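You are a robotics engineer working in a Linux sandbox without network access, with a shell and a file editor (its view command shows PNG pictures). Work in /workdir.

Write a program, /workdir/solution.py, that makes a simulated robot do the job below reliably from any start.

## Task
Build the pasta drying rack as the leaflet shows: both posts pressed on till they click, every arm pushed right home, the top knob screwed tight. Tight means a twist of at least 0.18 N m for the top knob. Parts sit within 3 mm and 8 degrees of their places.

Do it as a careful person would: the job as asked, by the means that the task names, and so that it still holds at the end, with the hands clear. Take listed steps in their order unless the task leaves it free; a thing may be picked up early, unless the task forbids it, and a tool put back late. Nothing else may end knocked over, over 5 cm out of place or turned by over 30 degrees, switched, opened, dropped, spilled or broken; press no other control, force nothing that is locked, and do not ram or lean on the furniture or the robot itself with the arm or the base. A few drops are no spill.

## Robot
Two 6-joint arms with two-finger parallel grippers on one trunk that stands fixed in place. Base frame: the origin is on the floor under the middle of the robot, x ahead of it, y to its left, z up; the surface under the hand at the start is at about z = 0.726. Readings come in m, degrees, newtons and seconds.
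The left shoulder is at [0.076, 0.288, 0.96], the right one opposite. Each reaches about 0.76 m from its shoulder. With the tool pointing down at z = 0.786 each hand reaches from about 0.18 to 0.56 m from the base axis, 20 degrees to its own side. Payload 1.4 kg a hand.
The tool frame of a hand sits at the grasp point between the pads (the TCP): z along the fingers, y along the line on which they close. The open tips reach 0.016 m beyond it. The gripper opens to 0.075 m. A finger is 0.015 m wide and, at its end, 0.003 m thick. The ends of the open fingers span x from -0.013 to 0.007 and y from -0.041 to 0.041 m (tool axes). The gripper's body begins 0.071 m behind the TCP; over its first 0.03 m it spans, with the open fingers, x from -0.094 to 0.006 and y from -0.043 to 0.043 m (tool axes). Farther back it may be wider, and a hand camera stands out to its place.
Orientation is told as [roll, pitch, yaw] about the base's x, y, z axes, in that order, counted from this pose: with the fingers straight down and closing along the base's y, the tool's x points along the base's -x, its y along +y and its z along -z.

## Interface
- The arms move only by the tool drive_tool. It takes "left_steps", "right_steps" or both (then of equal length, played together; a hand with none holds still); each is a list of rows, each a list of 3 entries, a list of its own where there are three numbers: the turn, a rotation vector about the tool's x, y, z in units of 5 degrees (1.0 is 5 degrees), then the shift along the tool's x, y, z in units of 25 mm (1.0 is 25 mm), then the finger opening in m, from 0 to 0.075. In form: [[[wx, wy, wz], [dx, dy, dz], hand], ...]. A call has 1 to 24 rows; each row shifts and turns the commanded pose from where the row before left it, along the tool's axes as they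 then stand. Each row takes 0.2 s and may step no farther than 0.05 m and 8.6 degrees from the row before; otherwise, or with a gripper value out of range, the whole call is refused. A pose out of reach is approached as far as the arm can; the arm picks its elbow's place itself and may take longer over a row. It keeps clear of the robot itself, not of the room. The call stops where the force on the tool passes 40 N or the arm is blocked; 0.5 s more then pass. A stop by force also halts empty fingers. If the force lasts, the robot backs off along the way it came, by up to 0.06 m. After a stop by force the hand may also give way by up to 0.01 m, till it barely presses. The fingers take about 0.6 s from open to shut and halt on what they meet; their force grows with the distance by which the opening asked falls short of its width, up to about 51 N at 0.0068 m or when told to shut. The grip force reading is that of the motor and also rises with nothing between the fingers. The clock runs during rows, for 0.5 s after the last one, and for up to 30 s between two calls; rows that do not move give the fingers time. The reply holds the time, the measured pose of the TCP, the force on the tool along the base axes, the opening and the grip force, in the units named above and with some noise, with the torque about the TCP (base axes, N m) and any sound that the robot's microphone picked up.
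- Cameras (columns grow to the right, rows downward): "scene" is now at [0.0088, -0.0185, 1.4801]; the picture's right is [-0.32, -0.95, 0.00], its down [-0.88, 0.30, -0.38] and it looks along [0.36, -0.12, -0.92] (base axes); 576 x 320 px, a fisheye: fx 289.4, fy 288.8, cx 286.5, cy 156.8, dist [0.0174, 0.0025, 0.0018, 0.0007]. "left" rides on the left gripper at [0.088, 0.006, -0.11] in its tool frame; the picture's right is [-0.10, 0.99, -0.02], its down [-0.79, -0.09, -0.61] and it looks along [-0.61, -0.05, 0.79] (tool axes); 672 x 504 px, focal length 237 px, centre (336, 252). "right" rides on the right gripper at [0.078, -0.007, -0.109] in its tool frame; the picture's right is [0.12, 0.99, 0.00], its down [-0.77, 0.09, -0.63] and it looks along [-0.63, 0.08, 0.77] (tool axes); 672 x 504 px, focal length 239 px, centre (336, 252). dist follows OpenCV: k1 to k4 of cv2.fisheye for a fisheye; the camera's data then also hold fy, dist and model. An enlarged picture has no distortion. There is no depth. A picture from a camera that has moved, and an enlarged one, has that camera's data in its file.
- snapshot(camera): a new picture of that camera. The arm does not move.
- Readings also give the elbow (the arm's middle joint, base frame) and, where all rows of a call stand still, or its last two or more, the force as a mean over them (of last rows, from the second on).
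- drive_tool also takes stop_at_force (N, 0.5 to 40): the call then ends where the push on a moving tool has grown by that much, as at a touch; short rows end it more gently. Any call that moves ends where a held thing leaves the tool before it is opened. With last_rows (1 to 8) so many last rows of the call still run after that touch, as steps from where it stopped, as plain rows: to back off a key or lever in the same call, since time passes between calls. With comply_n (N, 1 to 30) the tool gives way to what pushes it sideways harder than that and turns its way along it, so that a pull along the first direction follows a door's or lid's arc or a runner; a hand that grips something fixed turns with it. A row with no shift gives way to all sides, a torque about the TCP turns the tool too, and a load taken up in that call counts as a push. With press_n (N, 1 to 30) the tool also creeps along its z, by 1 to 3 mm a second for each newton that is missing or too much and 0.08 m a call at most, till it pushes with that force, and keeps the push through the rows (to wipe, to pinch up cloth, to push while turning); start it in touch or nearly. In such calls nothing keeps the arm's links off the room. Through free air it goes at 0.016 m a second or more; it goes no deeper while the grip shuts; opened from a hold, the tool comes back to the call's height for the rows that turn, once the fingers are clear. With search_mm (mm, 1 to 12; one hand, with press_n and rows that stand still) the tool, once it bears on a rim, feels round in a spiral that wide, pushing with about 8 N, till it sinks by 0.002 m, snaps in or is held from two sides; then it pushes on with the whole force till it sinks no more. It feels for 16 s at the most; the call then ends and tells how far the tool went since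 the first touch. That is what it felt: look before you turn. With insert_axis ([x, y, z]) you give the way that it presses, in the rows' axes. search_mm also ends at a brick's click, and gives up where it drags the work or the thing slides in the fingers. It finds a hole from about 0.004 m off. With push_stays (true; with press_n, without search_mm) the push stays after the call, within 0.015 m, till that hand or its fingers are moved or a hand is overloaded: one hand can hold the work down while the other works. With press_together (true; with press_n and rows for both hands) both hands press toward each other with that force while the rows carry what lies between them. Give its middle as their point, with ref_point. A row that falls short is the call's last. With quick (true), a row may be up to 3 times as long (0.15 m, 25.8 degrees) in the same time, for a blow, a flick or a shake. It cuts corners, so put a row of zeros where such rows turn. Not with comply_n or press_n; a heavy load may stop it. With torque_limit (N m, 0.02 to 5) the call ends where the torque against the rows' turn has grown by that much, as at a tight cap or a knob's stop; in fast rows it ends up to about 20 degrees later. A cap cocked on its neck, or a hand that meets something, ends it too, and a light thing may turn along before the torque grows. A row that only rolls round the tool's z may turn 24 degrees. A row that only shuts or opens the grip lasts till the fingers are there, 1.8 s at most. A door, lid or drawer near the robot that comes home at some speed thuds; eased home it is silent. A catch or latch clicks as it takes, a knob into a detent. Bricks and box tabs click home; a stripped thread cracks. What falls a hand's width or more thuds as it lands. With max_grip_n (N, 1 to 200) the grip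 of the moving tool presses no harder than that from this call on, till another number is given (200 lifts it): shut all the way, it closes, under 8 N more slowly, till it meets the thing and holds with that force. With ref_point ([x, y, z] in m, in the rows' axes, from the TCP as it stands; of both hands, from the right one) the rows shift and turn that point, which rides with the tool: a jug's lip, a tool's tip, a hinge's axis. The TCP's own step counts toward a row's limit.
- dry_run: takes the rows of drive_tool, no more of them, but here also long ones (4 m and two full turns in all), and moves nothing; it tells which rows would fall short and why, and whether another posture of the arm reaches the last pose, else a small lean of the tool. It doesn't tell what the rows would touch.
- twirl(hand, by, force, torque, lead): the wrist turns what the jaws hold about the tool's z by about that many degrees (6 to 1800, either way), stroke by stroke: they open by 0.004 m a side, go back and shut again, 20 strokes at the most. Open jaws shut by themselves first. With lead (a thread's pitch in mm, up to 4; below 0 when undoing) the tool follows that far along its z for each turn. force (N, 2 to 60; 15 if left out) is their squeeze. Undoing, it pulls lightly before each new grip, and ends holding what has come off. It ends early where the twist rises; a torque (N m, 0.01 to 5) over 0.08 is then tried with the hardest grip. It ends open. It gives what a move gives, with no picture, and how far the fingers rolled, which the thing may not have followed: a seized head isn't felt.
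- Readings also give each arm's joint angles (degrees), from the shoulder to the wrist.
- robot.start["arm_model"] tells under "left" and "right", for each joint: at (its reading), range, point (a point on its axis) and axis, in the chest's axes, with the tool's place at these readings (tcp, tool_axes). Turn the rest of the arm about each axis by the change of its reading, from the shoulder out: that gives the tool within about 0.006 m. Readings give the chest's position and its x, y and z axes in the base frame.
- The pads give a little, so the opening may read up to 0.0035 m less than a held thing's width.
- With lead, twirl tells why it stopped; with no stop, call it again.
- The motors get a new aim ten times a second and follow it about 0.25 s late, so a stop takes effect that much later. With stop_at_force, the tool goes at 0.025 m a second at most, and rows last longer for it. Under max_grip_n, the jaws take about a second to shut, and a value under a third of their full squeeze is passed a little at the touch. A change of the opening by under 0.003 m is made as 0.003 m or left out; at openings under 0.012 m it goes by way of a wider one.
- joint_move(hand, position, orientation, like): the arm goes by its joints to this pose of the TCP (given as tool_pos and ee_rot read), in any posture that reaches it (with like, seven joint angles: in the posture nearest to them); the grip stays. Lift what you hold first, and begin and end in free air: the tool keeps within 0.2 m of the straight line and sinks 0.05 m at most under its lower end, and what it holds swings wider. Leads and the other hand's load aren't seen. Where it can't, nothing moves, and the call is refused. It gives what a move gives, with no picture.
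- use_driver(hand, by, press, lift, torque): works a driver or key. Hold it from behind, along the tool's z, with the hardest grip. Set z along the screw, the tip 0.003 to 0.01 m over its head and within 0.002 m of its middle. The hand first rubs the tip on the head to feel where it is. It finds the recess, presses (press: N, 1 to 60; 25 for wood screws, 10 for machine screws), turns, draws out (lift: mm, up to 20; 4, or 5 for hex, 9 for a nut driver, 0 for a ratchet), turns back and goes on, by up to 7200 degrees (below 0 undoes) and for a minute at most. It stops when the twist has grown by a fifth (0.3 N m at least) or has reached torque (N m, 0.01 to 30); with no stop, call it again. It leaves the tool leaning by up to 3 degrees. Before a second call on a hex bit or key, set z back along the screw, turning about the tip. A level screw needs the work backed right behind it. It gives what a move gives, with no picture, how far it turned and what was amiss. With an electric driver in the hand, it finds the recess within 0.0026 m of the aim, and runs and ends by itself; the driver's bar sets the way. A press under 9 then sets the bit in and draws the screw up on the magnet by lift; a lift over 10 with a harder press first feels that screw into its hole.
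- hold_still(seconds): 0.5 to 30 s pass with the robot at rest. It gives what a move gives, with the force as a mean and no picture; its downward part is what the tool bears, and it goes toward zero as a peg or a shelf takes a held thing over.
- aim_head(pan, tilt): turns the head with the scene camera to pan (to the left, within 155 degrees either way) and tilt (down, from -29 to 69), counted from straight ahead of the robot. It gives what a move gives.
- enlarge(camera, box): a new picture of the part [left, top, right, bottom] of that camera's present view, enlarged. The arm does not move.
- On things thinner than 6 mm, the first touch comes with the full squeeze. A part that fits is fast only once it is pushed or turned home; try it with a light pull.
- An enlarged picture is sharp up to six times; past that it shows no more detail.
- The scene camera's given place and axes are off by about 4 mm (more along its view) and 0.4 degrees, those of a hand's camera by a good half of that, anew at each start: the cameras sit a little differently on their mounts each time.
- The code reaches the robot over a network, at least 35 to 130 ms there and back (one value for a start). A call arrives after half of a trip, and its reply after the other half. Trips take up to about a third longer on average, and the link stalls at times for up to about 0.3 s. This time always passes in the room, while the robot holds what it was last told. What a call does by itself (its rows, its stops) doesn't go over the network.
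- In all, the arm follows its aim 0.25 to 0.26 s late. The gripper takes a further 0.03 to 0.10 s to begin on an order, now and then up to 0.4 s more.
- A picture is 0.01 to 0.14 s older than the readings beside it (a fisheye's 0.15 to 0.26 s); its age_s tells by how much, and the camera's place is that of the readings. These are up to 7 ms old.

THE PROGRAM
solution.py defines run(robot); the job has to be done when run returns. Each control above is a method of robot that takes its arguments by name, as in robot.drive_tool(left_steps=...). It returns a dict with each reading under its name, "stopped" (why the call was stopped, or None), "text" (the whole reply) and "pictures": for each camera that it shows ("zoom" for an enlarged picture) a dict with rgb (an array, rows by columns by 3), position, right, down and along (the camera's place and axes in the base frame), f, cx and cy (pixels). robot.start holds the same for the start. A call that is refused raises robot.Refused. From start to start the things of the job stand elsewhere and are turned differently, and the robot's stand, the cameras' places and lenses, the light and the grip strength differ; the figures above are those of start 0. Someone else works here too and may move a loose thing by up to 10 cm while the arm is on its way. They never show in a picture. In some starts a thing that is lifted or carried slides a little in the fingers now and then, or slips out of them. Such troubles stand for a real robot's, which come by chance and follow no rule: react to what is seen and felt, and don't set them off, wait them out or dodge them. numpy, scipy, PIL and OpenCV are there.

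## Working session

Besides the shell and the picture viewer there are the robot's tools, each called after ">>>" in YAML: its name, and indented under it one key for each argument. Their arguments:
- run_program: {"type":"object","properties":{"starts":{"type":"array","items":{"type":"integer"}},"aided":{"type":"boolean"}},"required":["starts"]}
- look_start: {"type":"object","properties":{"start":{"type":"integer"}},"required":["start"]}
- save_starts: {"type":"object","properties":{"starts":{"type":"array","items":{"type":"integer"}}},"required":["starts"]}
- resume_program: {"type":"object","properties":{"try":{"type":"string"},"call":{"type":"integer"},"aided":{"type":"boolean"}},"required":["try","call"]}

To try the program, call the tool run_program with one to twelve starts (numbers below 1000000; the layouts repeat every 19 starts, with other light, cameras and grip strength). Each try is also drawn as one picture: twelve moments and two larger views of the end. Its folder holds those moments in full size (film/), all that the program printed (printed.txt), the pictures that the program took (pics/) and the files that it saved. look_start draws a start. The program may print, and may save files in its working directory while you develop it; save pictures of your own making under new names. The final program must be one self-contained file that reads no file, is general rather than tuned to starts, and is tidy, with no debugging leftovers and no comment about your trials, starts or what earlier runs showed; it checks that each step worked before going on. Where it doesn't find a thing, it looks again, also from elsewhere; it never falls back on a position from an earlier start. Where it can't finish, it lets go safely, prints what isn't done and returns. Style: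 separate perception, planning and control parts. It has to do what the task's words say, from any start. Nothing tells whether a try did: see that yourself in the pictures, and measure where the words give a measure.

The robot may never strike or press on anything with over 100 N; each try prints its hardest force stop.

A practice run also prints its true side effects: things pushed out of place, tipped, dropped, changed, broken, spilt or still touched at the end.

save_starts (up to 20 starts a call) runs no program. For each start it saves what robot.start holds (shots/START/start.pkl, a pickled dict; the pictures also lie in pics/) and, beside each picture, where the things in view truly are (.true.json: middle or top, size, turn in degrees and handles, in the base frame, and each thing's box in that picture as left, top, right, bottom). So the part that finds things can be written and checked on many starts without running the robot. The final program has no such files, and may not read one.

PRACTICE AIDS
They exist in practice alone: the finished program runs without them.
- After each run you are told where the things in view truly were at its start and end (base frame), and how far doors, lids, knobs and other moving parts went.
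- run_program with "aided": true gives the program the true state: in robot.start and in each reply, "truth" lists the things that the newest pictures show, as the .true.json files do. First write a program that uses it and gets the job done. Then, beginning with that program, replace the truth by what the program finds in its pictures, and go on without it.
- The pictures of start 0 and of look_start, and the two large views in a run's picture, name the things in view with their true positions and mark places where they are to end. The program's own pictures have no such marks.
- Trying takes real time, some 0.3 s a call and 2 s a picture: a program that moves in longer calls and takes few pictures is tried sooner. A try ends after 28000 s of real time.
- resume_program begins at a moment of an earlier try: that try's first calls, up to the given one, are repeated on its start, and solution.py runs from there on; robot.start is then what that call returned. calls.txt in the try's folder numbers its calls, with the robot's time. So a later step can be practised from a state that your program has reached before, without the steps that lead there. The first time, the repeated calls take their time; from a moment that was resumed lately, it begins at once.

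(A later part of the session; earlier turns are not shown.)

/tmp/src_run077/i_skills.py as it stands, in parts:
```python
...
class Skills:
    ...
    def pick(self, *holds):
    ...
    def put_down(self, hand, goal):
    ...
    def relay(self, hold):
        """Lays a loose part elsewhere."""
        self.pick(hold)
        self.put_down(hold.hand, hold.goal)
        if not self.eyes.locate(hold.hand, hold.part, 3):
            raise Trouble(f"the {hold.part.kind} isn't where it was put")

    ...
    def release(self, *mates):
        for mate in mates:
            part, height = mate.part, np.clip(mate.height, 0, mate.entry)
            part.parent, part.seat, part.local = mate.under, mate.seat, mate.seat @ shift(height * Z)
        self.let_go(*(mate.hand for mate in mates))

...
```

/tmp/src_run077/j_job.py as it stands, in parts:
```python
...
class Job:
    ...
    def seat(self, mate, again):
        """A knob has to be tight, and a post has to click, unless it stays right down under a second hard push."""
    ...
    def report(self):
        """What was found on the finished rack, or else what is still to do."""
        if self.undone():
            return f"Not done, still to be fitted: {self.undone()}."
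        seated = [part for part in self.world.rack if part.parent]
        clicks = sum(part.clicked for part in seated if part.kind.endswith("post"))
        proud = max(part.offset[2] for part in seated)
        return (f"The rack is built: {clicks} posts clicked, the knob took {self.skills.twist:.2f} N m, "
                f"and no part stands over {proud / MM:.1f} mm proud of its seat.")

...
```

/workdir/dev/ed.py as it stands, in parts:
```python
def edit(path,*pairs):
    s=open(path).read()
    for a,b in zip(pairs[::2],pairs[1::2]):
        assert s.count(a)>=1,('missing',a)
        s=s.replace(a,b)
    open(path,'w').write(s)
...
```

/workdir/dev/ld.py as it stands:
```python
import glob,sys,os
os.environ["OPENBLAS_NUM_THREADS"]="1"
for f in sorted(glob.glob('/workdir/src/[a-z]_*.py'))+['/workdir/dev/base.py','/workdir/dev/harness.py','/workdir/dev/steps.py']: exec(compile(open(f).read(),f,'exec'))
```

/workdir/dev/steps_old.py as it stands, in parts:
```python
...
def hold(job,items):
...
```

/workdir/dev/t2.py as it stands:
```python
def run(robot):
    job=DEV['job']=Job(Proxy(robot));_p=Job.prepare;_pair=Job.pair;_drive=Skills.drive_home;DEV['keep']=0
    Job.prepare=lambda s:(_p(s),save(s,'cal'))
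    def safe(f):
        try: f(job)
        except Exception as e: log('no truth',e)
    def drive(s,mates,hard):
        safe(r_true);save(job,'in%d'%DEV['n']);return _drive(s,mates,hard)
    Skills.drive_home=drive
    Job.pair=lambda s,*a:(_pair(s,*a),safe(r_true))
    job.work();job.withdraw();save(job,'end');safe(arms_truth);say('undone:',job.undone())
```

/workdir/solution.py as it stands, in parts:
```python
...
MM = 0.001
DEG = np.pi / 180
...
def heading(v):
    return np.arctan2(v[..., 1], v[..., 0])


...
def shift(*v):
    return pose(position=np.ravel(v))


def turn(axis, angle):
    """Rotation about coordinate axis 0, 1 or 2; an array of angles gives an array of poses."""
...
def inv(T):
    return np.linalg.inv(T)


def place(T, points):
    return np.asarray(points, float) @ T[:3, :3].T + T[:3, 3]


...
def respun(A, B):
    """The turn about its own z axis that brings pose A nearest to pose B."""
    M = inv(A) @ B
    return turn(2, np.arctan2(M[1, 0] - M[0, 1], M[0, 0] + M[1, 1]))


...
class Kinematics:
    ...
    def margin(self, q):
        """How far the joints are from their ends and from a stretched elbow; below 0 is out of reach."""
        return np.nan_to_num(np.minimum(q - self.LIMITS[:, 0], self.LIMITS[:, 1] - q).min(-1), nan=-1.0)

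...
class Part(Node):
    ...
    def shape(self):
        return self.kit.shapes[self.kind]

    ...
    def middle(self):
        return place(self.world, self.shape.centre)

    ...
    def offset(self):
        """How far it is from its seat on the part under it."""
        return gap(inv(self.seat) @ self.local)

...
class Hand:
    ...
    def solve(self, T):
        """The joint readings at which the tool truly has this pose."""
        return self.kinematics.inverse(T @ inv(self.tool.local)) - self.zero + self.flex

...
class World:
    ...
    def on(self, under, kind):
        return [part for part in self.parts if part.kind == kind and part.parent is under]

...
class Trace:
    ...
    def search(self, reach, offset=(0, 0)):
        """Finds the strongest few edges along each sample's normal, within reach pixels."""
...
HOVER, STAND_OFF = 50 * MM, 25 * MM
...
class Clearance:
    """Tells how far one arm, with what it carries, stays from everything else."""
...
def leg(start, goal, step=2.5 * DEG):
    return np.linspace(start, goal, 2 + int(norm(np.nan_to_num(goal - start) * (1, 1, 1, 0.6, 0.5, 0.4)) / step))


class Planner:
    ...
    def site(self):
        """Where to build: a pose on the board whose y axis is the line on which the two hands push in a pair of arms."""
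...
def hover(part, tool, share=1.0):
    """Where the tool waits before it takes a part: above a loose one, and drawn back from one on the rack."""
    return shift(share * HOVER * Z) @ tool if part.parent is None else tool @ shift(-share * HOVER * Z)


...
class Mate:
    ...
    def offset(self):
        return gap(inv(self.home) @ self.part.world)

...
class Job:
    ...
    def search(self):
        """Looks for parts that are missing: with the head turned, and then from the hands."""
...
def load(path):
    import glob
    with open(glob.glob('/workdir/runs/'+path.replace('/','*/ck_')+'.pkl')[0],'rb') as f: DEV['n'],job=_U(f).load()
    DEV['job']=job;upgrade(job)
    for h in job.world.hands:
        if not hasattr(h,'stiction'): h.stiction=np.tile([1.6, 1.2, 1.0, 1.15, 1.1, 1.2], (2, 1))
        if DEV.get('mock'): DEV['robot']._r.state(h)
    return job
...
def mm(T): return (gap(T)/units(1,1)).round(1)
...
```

```bash
cd /workdir && cat dev/lat.py | head -20; cat > dev/seen.py <<'EOF'
import sys,glob,re
src=open('/workdir/solution.py').read()
exec(src)
for d in sorted(glob.glob('/workdir/runs/'+sys.argv[1]+'*')):
    job=load(d.split('/')[-1]+'/end');w=job.world
    T=[l for l in open(d+'/dev.txt') if 'TRUTH' in l];T.sort(key=lambda l:float(re.search(r', ([\d.]+)\]',l)[1]))
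    out=[]
    for hub,l in zip(sorted([p for p in w.rack if p.kind=='hub'],key=lambda p:p.middle[2]),T):
        ys=[(place(inv(p.seat)@p.local,p.shape.centre)-p.shape.centre)[1]/MM for p in w.on(hub,'arm')]
        out.append('seen %5.1f true %5.1f hubspin %5.1f'%(np.mean(ys),np.mean([float(x) for x in re.findall(r' y(-?[\d.]+)',l)]),hub.offset[5]/DEG))
    print(d[-3:],' | '.join(out),'site yaw %.0f'%(heading(job.site[:3,0])/DEG),job.site[:2,3].round(2))
EOF
cd /tmp && python /workdir/dev/seen.py 077
```

```text
exec(open('/workdir/dev/ld.py').read())
run,a,b=sys.argv[1],int(sys.argv[2]),int(sys.argv[3])
for f in sorted(glob.glob('/workdir/runs/%s*/k*.pkl'%run)):
    n=int(f.split('/')[-1][1:5])
    if a<=n<=b:
        fit,w=_U(open(f,'rb')).load()
        arms=[p for p in w.parts if p.kind=='arm' and isinstance(p.parent,Part)]
        if any(p in fit.free for p in arms):
            print(f.split('/')[-1][:9],' '.join('%4.1f/%4.1f'%tuple((place(inv(p.seat)@p.local,p.shape.centre))[[1,0]]/MM)+'(%.1f,%d)'%fit.support([p]) for p in arms))
304 seen  -0.6 true  -1.1 hubspin   3.5 | seen   0.2 true   0.3 hubspin  -0.1 site yaw 0 [0.35 0.  ]
305 seen   0.6 true  -0.3 hubspin   3.2 | seen   0.3 true  -0.4 hubspin  -0.3 site yaw -20 [ 0.32 -0.14]
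306 seen  -0.8 true  -1.5 hubspin   0.1 | seen  -0.6 true  -2.0 hubspin   0.0 site yaw 20 [0.34 0.14]
307 seen   0.4 true  -0.5 hubspin  -2.0 | seen   0.7 true  -0.1 hubspin  -0.5 site yaw -10 [ 0.33 -0.07]
308 seen   0.5 true   0.4 hubspin  -1.9 | seen   0.4 true   0.7 hubspin  -1.5 site yaw -15 [ 0.3  -0.11]
309 seen  -0.5 true  -0.6 hubspin  -1.1 | seen  -0.8 true  -0.5 hubspin  -0.1 site yaw 15 [0.37 0.11]
310 seen   0.8 true   0.4 hubspin  -2.0 | seen   0.2 true  -0.2 hubspin  -0.9 site yaw -10 [ 0.29 -0.07]
311 seen   0.1 true  -0.4 hubspin   2.1 | seen   0.3 true   0.4 hubspin  -2.0 site yaw -5 [ 0.31 -0.04]
312 seen  -0.1 true  -1.2 hubspin  -2.8 | seen  -0.6 true  -1.3 hubspin  -0.4 site yaw 10 [0.33 0.07]
313 seen  -1.1 true  -1.0 hubspin  -2.5 | seen  -0.5 true  -0.1 hubspin  -1.2 site yaw 10 [0.41 0.09]
314 seen   0.8 true  -0.6 hubspin   2.7 | seen   0.5 true   0.7 hubspin  -2.0 site yaw -5 [ 0.35 -0.03]
315 seen   0.7 true  -0.1 hubspin  -3.5 | seen   0.4 true   0.8 hubspin  -1.4 site yaw -10 [ 0.34 -0.06]
```

```bash
cd /workdir && for s in 311 313 309; do echo "== $s"; W=140 dev/lg 077_start$s | grep -v " lean \| creep " | grep -B5 -A5 "Trouble"; done; echo == 312;  W=200 dev/lg 077_start312 | awk -F'[# ]' '$2>=322 && $2<=330'
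```

```text
== 311
#197 rack 0.93(298)/0.87(251) [311.2 -39.5 742.9] lon-0.1 hub0.3
#200 take hub (([-0.6, -0.1, -0.9, 0.1, -0.2, 0.1]), 0.0545)
#206 rack 0.93(293)/0.89(320) [311.2 -40.9 742.8] lon-0.1 hub0.1
#208 face 0.1112943240706048 [0.61 0.079 -0. ]
#208 hold arm left 4.4 66.3 tilt 230 30 [0.308 0.11 0.742]
#208 Trouble: no free route for the left hand
#208 checkpoint trouble208 t=595 cpu=100
#214 find turn [0.71 0.72 0.76 0.78 0.92 0.93 0.93 0.93 0.93 0.93 0.92 0.86 0.75 0.73 0.72]
#220 find turn [0.72 0.73 0.76 0.78 0.93 0.93 0.94 0.93 0.94 0.93 0.92 0.83 0.74 0.72 0.73]
#220 recovered {}
#220 face -0.7445172198464819 [0.493 -0.035 -0. ]
--
#640 rack 0.92(870)/0.89(693)/0.95(1115) [310.4 -37.2 742.7] lon1.1 arm0.2 arm-0.0 arm0.3(0.99,1.00,17) arm0.4 arm0.7 arm0.3(0.99,1.00,22) h
#644 pair True [0.2 0.2 0.3 0.3 0.9 -0. ] [0.1 -0.2 0.3 -0.3 0.2 -0. ]
#644 checkpoint pair9 t=2103 cpu=133
#645 R [86.3 86.2] roll [4, 4] z [0.916, 0.916] [0.31, -0.037, 0.911] 0
#645 hold short post right 4.6 27.0 tilt 250 45 [0.423 0.11 0.742]
#645 Trouble: no free route for the right hand
#645 checkpoint trouble645 t=2125 cpu=154
#651 find turn [0.38 0.38 0.39 0.38 0.42 0.47 0.96 0.95 0.95 0.49 0.4 0.39 0.38 0.37 0.37]
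#657 find turn [0.38 0.39 0.39 0.38 0.42 0.47 0.96 0.95 0.95 0.5 0.4 0.39 0.38 0.37 0.37]
#657 recovered {}
#657 hold short post left 4.3 20.5 tilt 70 45 [0.423 0.11 0.742]
== 313
#566 R [85.2 85.4] roll [4, 4] z [0.92, 0.92] [0.394, 0.1, 0.915] 0
#566 hold short post left 6.7 30.1 tilt 230 45 [0.576 0.308 0.746]
#569 locate short post 0.87(172) 0.90(224) 0.87 [1.3 -0.2 0.6 -0.2 0. -0.3]
#571 take short post (([0.3, 0.6, 0.8, -0.2, 0.1, 0. ]), 0.0258)
#574 in hand short post 0.70 [0.3 -1.6 0.1 -0.6 0.1 -0. ]
#574 Trouble: the left hand can't get there
#574 checkpoint trouble574 t=1857 cpu=119
#580 find turn [0.43 0.42 0.41 0.42 0.47 0.48 0.95 0.95 0.95 0.55 0.47 0.44 0.45 0.46 0.46]
#585 in hand short post 0.69 [-0. 0. -0. 0.1 0. 0. ]
#599 find turn [0.45 0.43 0.42 0.42 0.46 0.48 0.94 0.94 0.94 0.54 0.47 0.44 0.44 0.45 0.46]
#599 recovered {}
#599 hold short post left 9.5 26.8 tilt 250 45 [0.575 0.308 0.747]
#602 locate short post 0.87(161) 0.90(221) 0.87 [-2.1 0.5 4.7 -0.1 0.4 -0.3]
#605 take short post (([-0.2, -0. , -0.1, -0. , 0.2, -0.2]), 0.0258)
#608 in hand short post 0.78 [0.5 -0.8 -1.6 -0.5 -0.2 0.3]
#608 Trouble: the left hand can't get there
#608 checkpoint trouble608 t=1978 cpu=167
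#614 find turn [0.44 0.42 0.41 0.42 0.46 0.49 0.95 0.95 0.95 0.54 0.47 0.44 0.44 0.46 0.45]
#619 in hand short post 0.77 [0. 0. -0. 0. 0. 0.1]
#633 find turn [0.45 0.43 0.41 0.42 0.46 0.48 0.94 0.94 0.94 0.55 0.46 0.44 0.45 0.45 0.46]
#633 recovered {}
== 309
#480 R [81.3 82.3] roll [4, 4] z [0.901, 0.902] [0.368, 0.116, 0.897] 0
#480 hold short post left 9.8 16.4 tilt 60 44 [0.523 0.302 0.738]
#483 locate short post 0.93(130) 0.94(150) 0.93 [2.2 0.7 0.7 0. 0.3 -0.3]
#486 take short post (([-0. , 0.6, -0.1, 0.6, -0. , -0.1]), 0.025)
#488 in hand short post 0.98 [1.2 -0.2 0.4 -0.3 -0.2 0.3]
#488 Trouble: the left hand can't get there
#488 checkpoint trouble488 t=1706 cpu=111
#494 find turn [0.46 0.45 0.44 0.43 0.49 0.54 0.96 0.96 0.96 0.55 0.51 0.47 0.45 0.45 0.47]
#498 in hand short post 0.98 [0.2 -0.1 -0.1 -0.8 -0.4 -0.1]
#512 find turn [0.46 0.45 0.45 0.44 0.49 0.54 0.96 0.96 0.96 0.54 0.52 0.46 0.45 0.45 0.47]
#512 recovered {}
== 312
#322 wig 13 3.5 True sum 4.9 [1.4 -0.6 3.5 -0.6 -0.1 0.4] [1.3 6.6 1.4 0.6 -0.2 0.4] [-8.52 9.64 -1.93] [10.4 -9.58 1.77]
#323 wig 14 3.5 True sum 1.6 [1.6 -0.6 2.3 -0.7 -0.3 0.2] [0.6 6.7 -0.8 0.6 -0. 0.9] [-8.47 10.59 -2.62] [10.26 -10.52 2.08]
#324 drive_tool {'left hand out of reach, approached as far as the arm can': 'row 6 (row 6: joint 6 at its end (1 is at the shoulder); short by 0.003 m and 2.0 degrees)'}
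#330 rack 0.95(603)/0.92(476)/0.94(708) [330.1 55.8 741.3] lon0.1 arm1.0(0.99,0.94,28) arm1.4(0.99,1.00,34) hub0.3
```

```bash
cd /workdir && cat > /tmp/dbg.py <<'EOF'
exec(open('/workdir/solution.py').read())
for ck in ('077_start313/trouble574','077_start313/trouble608','077_start309/trouble488'):
    job=load(ck);w=job.world;hold=job.skills.latest[0];hand=hold.hand;part=hand.held
    for name,G in (('planned',hold.grasp),('actual',inv(part.local))):
        T=shift(HOVER*Z)@hold.goal@G;q=hand.solve(T)
        print(ck,name,hold.goal[:3,3].round(3),hold.goal[:3,2].round(1),(q/DEG).round(),hand.kinematics.margin(q)/DEG,Clearance(w,hand)(q))
    print(mm(part.local@hold.grasp), mm(hold.grasp@part.local))
for ck in ('077_start311/trouble208','077_start311/trouble645'):
    job=load(ck);w=job.world;hold=job.skills.latest[0];hand=hold.hand
    q=hand.solve(hover(hold.part,hold.origin@hold.grasp));c=Clearance(w,hand)
    print(ck,(hand.joints/DEG).round(),(q/DEG).round(),c(hand.joints),c(q),(c(leg(hand.joints,q))/MM).round())
EOF
cd /tmp && python /tmp/dbg.py
```

```text
077_start313/trouble574 planned [0.624 0.436 0.737] [-0.2 -1.   0. ] [ -6.  73.  34.  64. 125.  63.] 10.005338638796243 [0.03]
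077_start313/trouble574 actual [0.624 0.436 0.737] [-0.2 -1.   0. ] [ -6.  nan  nan  nan 127.  63.] -57.29577951308232 [-1.]
[ 0.2  1.6 -0.4  5.5 -0.2 -5.2] [-0.4 -0.8  0.4 -0.5  0.2  7.5]
077_start313/trouble608 planned [0.572 0.291 0.746] [-0.  1.  0.] [ -6.  66.  42.  77.  67. -96.] 10.614681047040277 [0.03]
077_start313/trouble608 actual [0.572 0.291 0.746] [-0.  1.  0.] [ -6.  78.  17.  94.  67. -97.] -6.945473328524287 [-1.]
[-1.2 -0.1  1.2 -3.5  0.   1. ] [ 0.5 -0.8 -1.5 -0.3  0.  -3.6]
077_start309/trouble488 planned [ 0.524 -0.036  0.737] [ 0.5 -0.9  0. ] [ 33.  68.  44.  44.  77. -24.] 19.75464416799299 [0.017]
077_start309/trouble488 actual [ 0.524 -0.036  0.737] [ 0.5 -0.9  0. ] [ 30.  nan  nan  nan  67. -23.] -57.29577951308232 [-1.]
[ 0.4 -2.1  1.4 -9.3 -0.1  4.9] [ 1.3 -0.5  0.4 -0.5 -0.1 10.5]
077_start311/trouble208 [-36. -13. 115.  68.  90.   4.] [ 46.  11. 145.  -8. 117.  39.] [0.02] [0.001] [20. 23. 27. 30. 30. 30. 30. 30. 30. 30. 30. 30. 30. 30. 30. 30. 30. 30. 30. 30. 30. 30. 30. 30. 30. 30. 28. 21. 14.  8.  7.  8.  8.  8.  8.  6.  5.  3.  1. -2. -6. -5.
  1.]
077_start311/trouble645 [-43.  -8. 111.  68.  88.  -3.] [ 47.  70.  35.  60.  72. -45.] [0.03] [0.007] [ 30.  30.  30.  30.  30.  30.  30.  30.  30.  30.  30.  30.  30.  30.  30.  30.  30.  30.  30.  30.  30.  30.  30.  30.  30.  30.  30.  30.  30.  30.  30.  30.  30.
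  30.  30.  30.  19.  18.  17.  16.  16.  17.  24.  30.  30.  30.  27.  14.   6.  -3. -13. -21. -13.  -4.   4.  -5. -14.  -4.   7.]
```

```bash
cd /workdir && cat > /tmp/e4.py <<'EOF'
import sys;sys.path.insert(0,'/workdir/dev')
from ed import *
edit('src/i_skills.py',
'''        """Lays a loose part elsewhere."""
        self.pick(hold)
        self.put_down(hold.hand, hold.goal)''',
'''        """Lays a loose part elsewhere, turned about its own axis as it happens to sit in the fingers."""
        self.pick(hold)
        self.put_down(hold.hand, hold.goal @ respun(np.eye(4), hold.grasp @ hold.part.local))''',
'''            part, height = mate.part, np.clip(mate.height, 0, mate.entry)
            part.parent, part.seat, part.local = mate.under, mate.seat, mate.seat @ shift(height * Z)
''',
'''            part, height, spin = mate.part, np.clip(mate.height, 0, mate.entry), mate.offset[5] * (mate.part.kind == "arm")
            part.parent, part.seat, part.local = mate.under, mate.seat, mate.seat @ shift(height * Z) @ turn(2, spin)
''')
edit('src/j_job.py',
'''        return (f"The rack is built: {clicks} posts clicked, the knob took {self.skills.twist:.2f} N m, "
                f"and no part stands over {proud / MM:.1f} mm proud of its seat.")''',
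'''        return (f"The rack is built: {clicks} posts clicked, every arm held a light pull, "
                f"the knob took {self.skills.twist:.2f} N m, and no part stands over {proud / MM:.1f} mm proud of its seat.")''')
EOF
python /tmp/e4.py; awk 'length>130' src/*.py | grep -v "log(" | head; timeout 500 python dev/mock.py dev/u.py 2>&1 | tail -2; python dev/final.py; wc solution.py; grep -n "log(\|show(\|save(\|DEV\|open(" solution.py; python - <<'EOF'
import ast,builtins
src=open('/workdir/solution.py').read();t=ast.parse(src)
defs=[n.name for n in ast.walk(t) if isinstance(n,(ast.FunctionDef,ast.ClassDef))]
import re
print('unused:',[d for d in defs if len(re.findall(r'\b'+d+r'\b',src))<2 and not d.startswith('__')])
EOF
head -30 solution.py; cat >> /tmp/dbg.py <<'EOF'
for ck in ('077_start313/trouble574','077_start313/trouble608','077_start309/trouble488'):
    job=load(ck);w=job.world;hold=job.skills.latest[0];hand=hold.hand;part=hand.held
    q=hand.solve(shift(HOVER*Z)@hold.goal @ respun(np.eye(4), hold.grasp @ hold.part.local)@inv(part.local));print('respun',hand.kinematics.margin(q)/DEG)
EOF
cp solution.py /tmp/tidy.py; dev/mk dev/t2.py; (cd /tmp; python dbg.py | grep respun); cp solution.py /tmp/devbuild.py; python dev/final.py; cmp solution.py /tmp/tidy.py && echo tidy
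```

```text
#688 undone: 1 x hub, 6 x arm, 1 x short post, 1 x knob
  2813  18030 145116 solution.py
51:def rot_log(rotation):
91:    return np.r_[T[:3, 3], rot_log(T)]
96:    return np.r_[A[:3, 3] - B[:3, 3], rot_log(A @ inv(B))]
106:    rotation = A[:3, :3] @ rot_exp(t * rot_log(inv(A) @ B))
729:    return np.log(rgb + 25) @ np.float32([[1 / 3, 1, -0.5], [1 / 3, 0, 1], [1 / 3, -1, -0.5]])
1969:        return np.maximum(norm(steps[:, :3, 3]) / 0.045, norm(rot_log(steps)) / (7.5 * DEG)) + 1e-9
unused: []
"""Builds the pasta drying rack: foot, long post, hub, six arms, short post, hub, six arms, knob.

Perception finds each part by fitting the edges of its model to the pictures of the head and the hands.
Planning chooses grasps and routes in the world that perception keeps.
Control drives the soft arms there, and pushes and twists by winding up their joints.
The job takes the leaflet's steps in order, checks each, and takes stock anew after any trouble.
"""

import contextlib
import itertools
import re

import cv2
import numpy as np
from scipy.linalg import block_diag
from scipy.optimize import least_squares
from scipy.spatial import ConvexHull
from scipy.spatial.transform import Rotation

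# ======================================================================================
# Geometry: poses are 4 x 4 matrices, lengths are metres, angles are radians
# ======================================================================================

MM = 0.001
DEG = np.pi / 180
X, Y, Z = np.eye(3)
HANDS = ("left", "right")


def unit(v):
respun 10.338259272707944
respun 10.424226052639751
respun 18.91334919629112
tidy
```

```bash
cd /workdir && cmp solution.py /tmp/tidy.py && cp solution.py /tmp/solution_run078.py && cp -r src /tmp/src_run078
```

```text
(no output)
```

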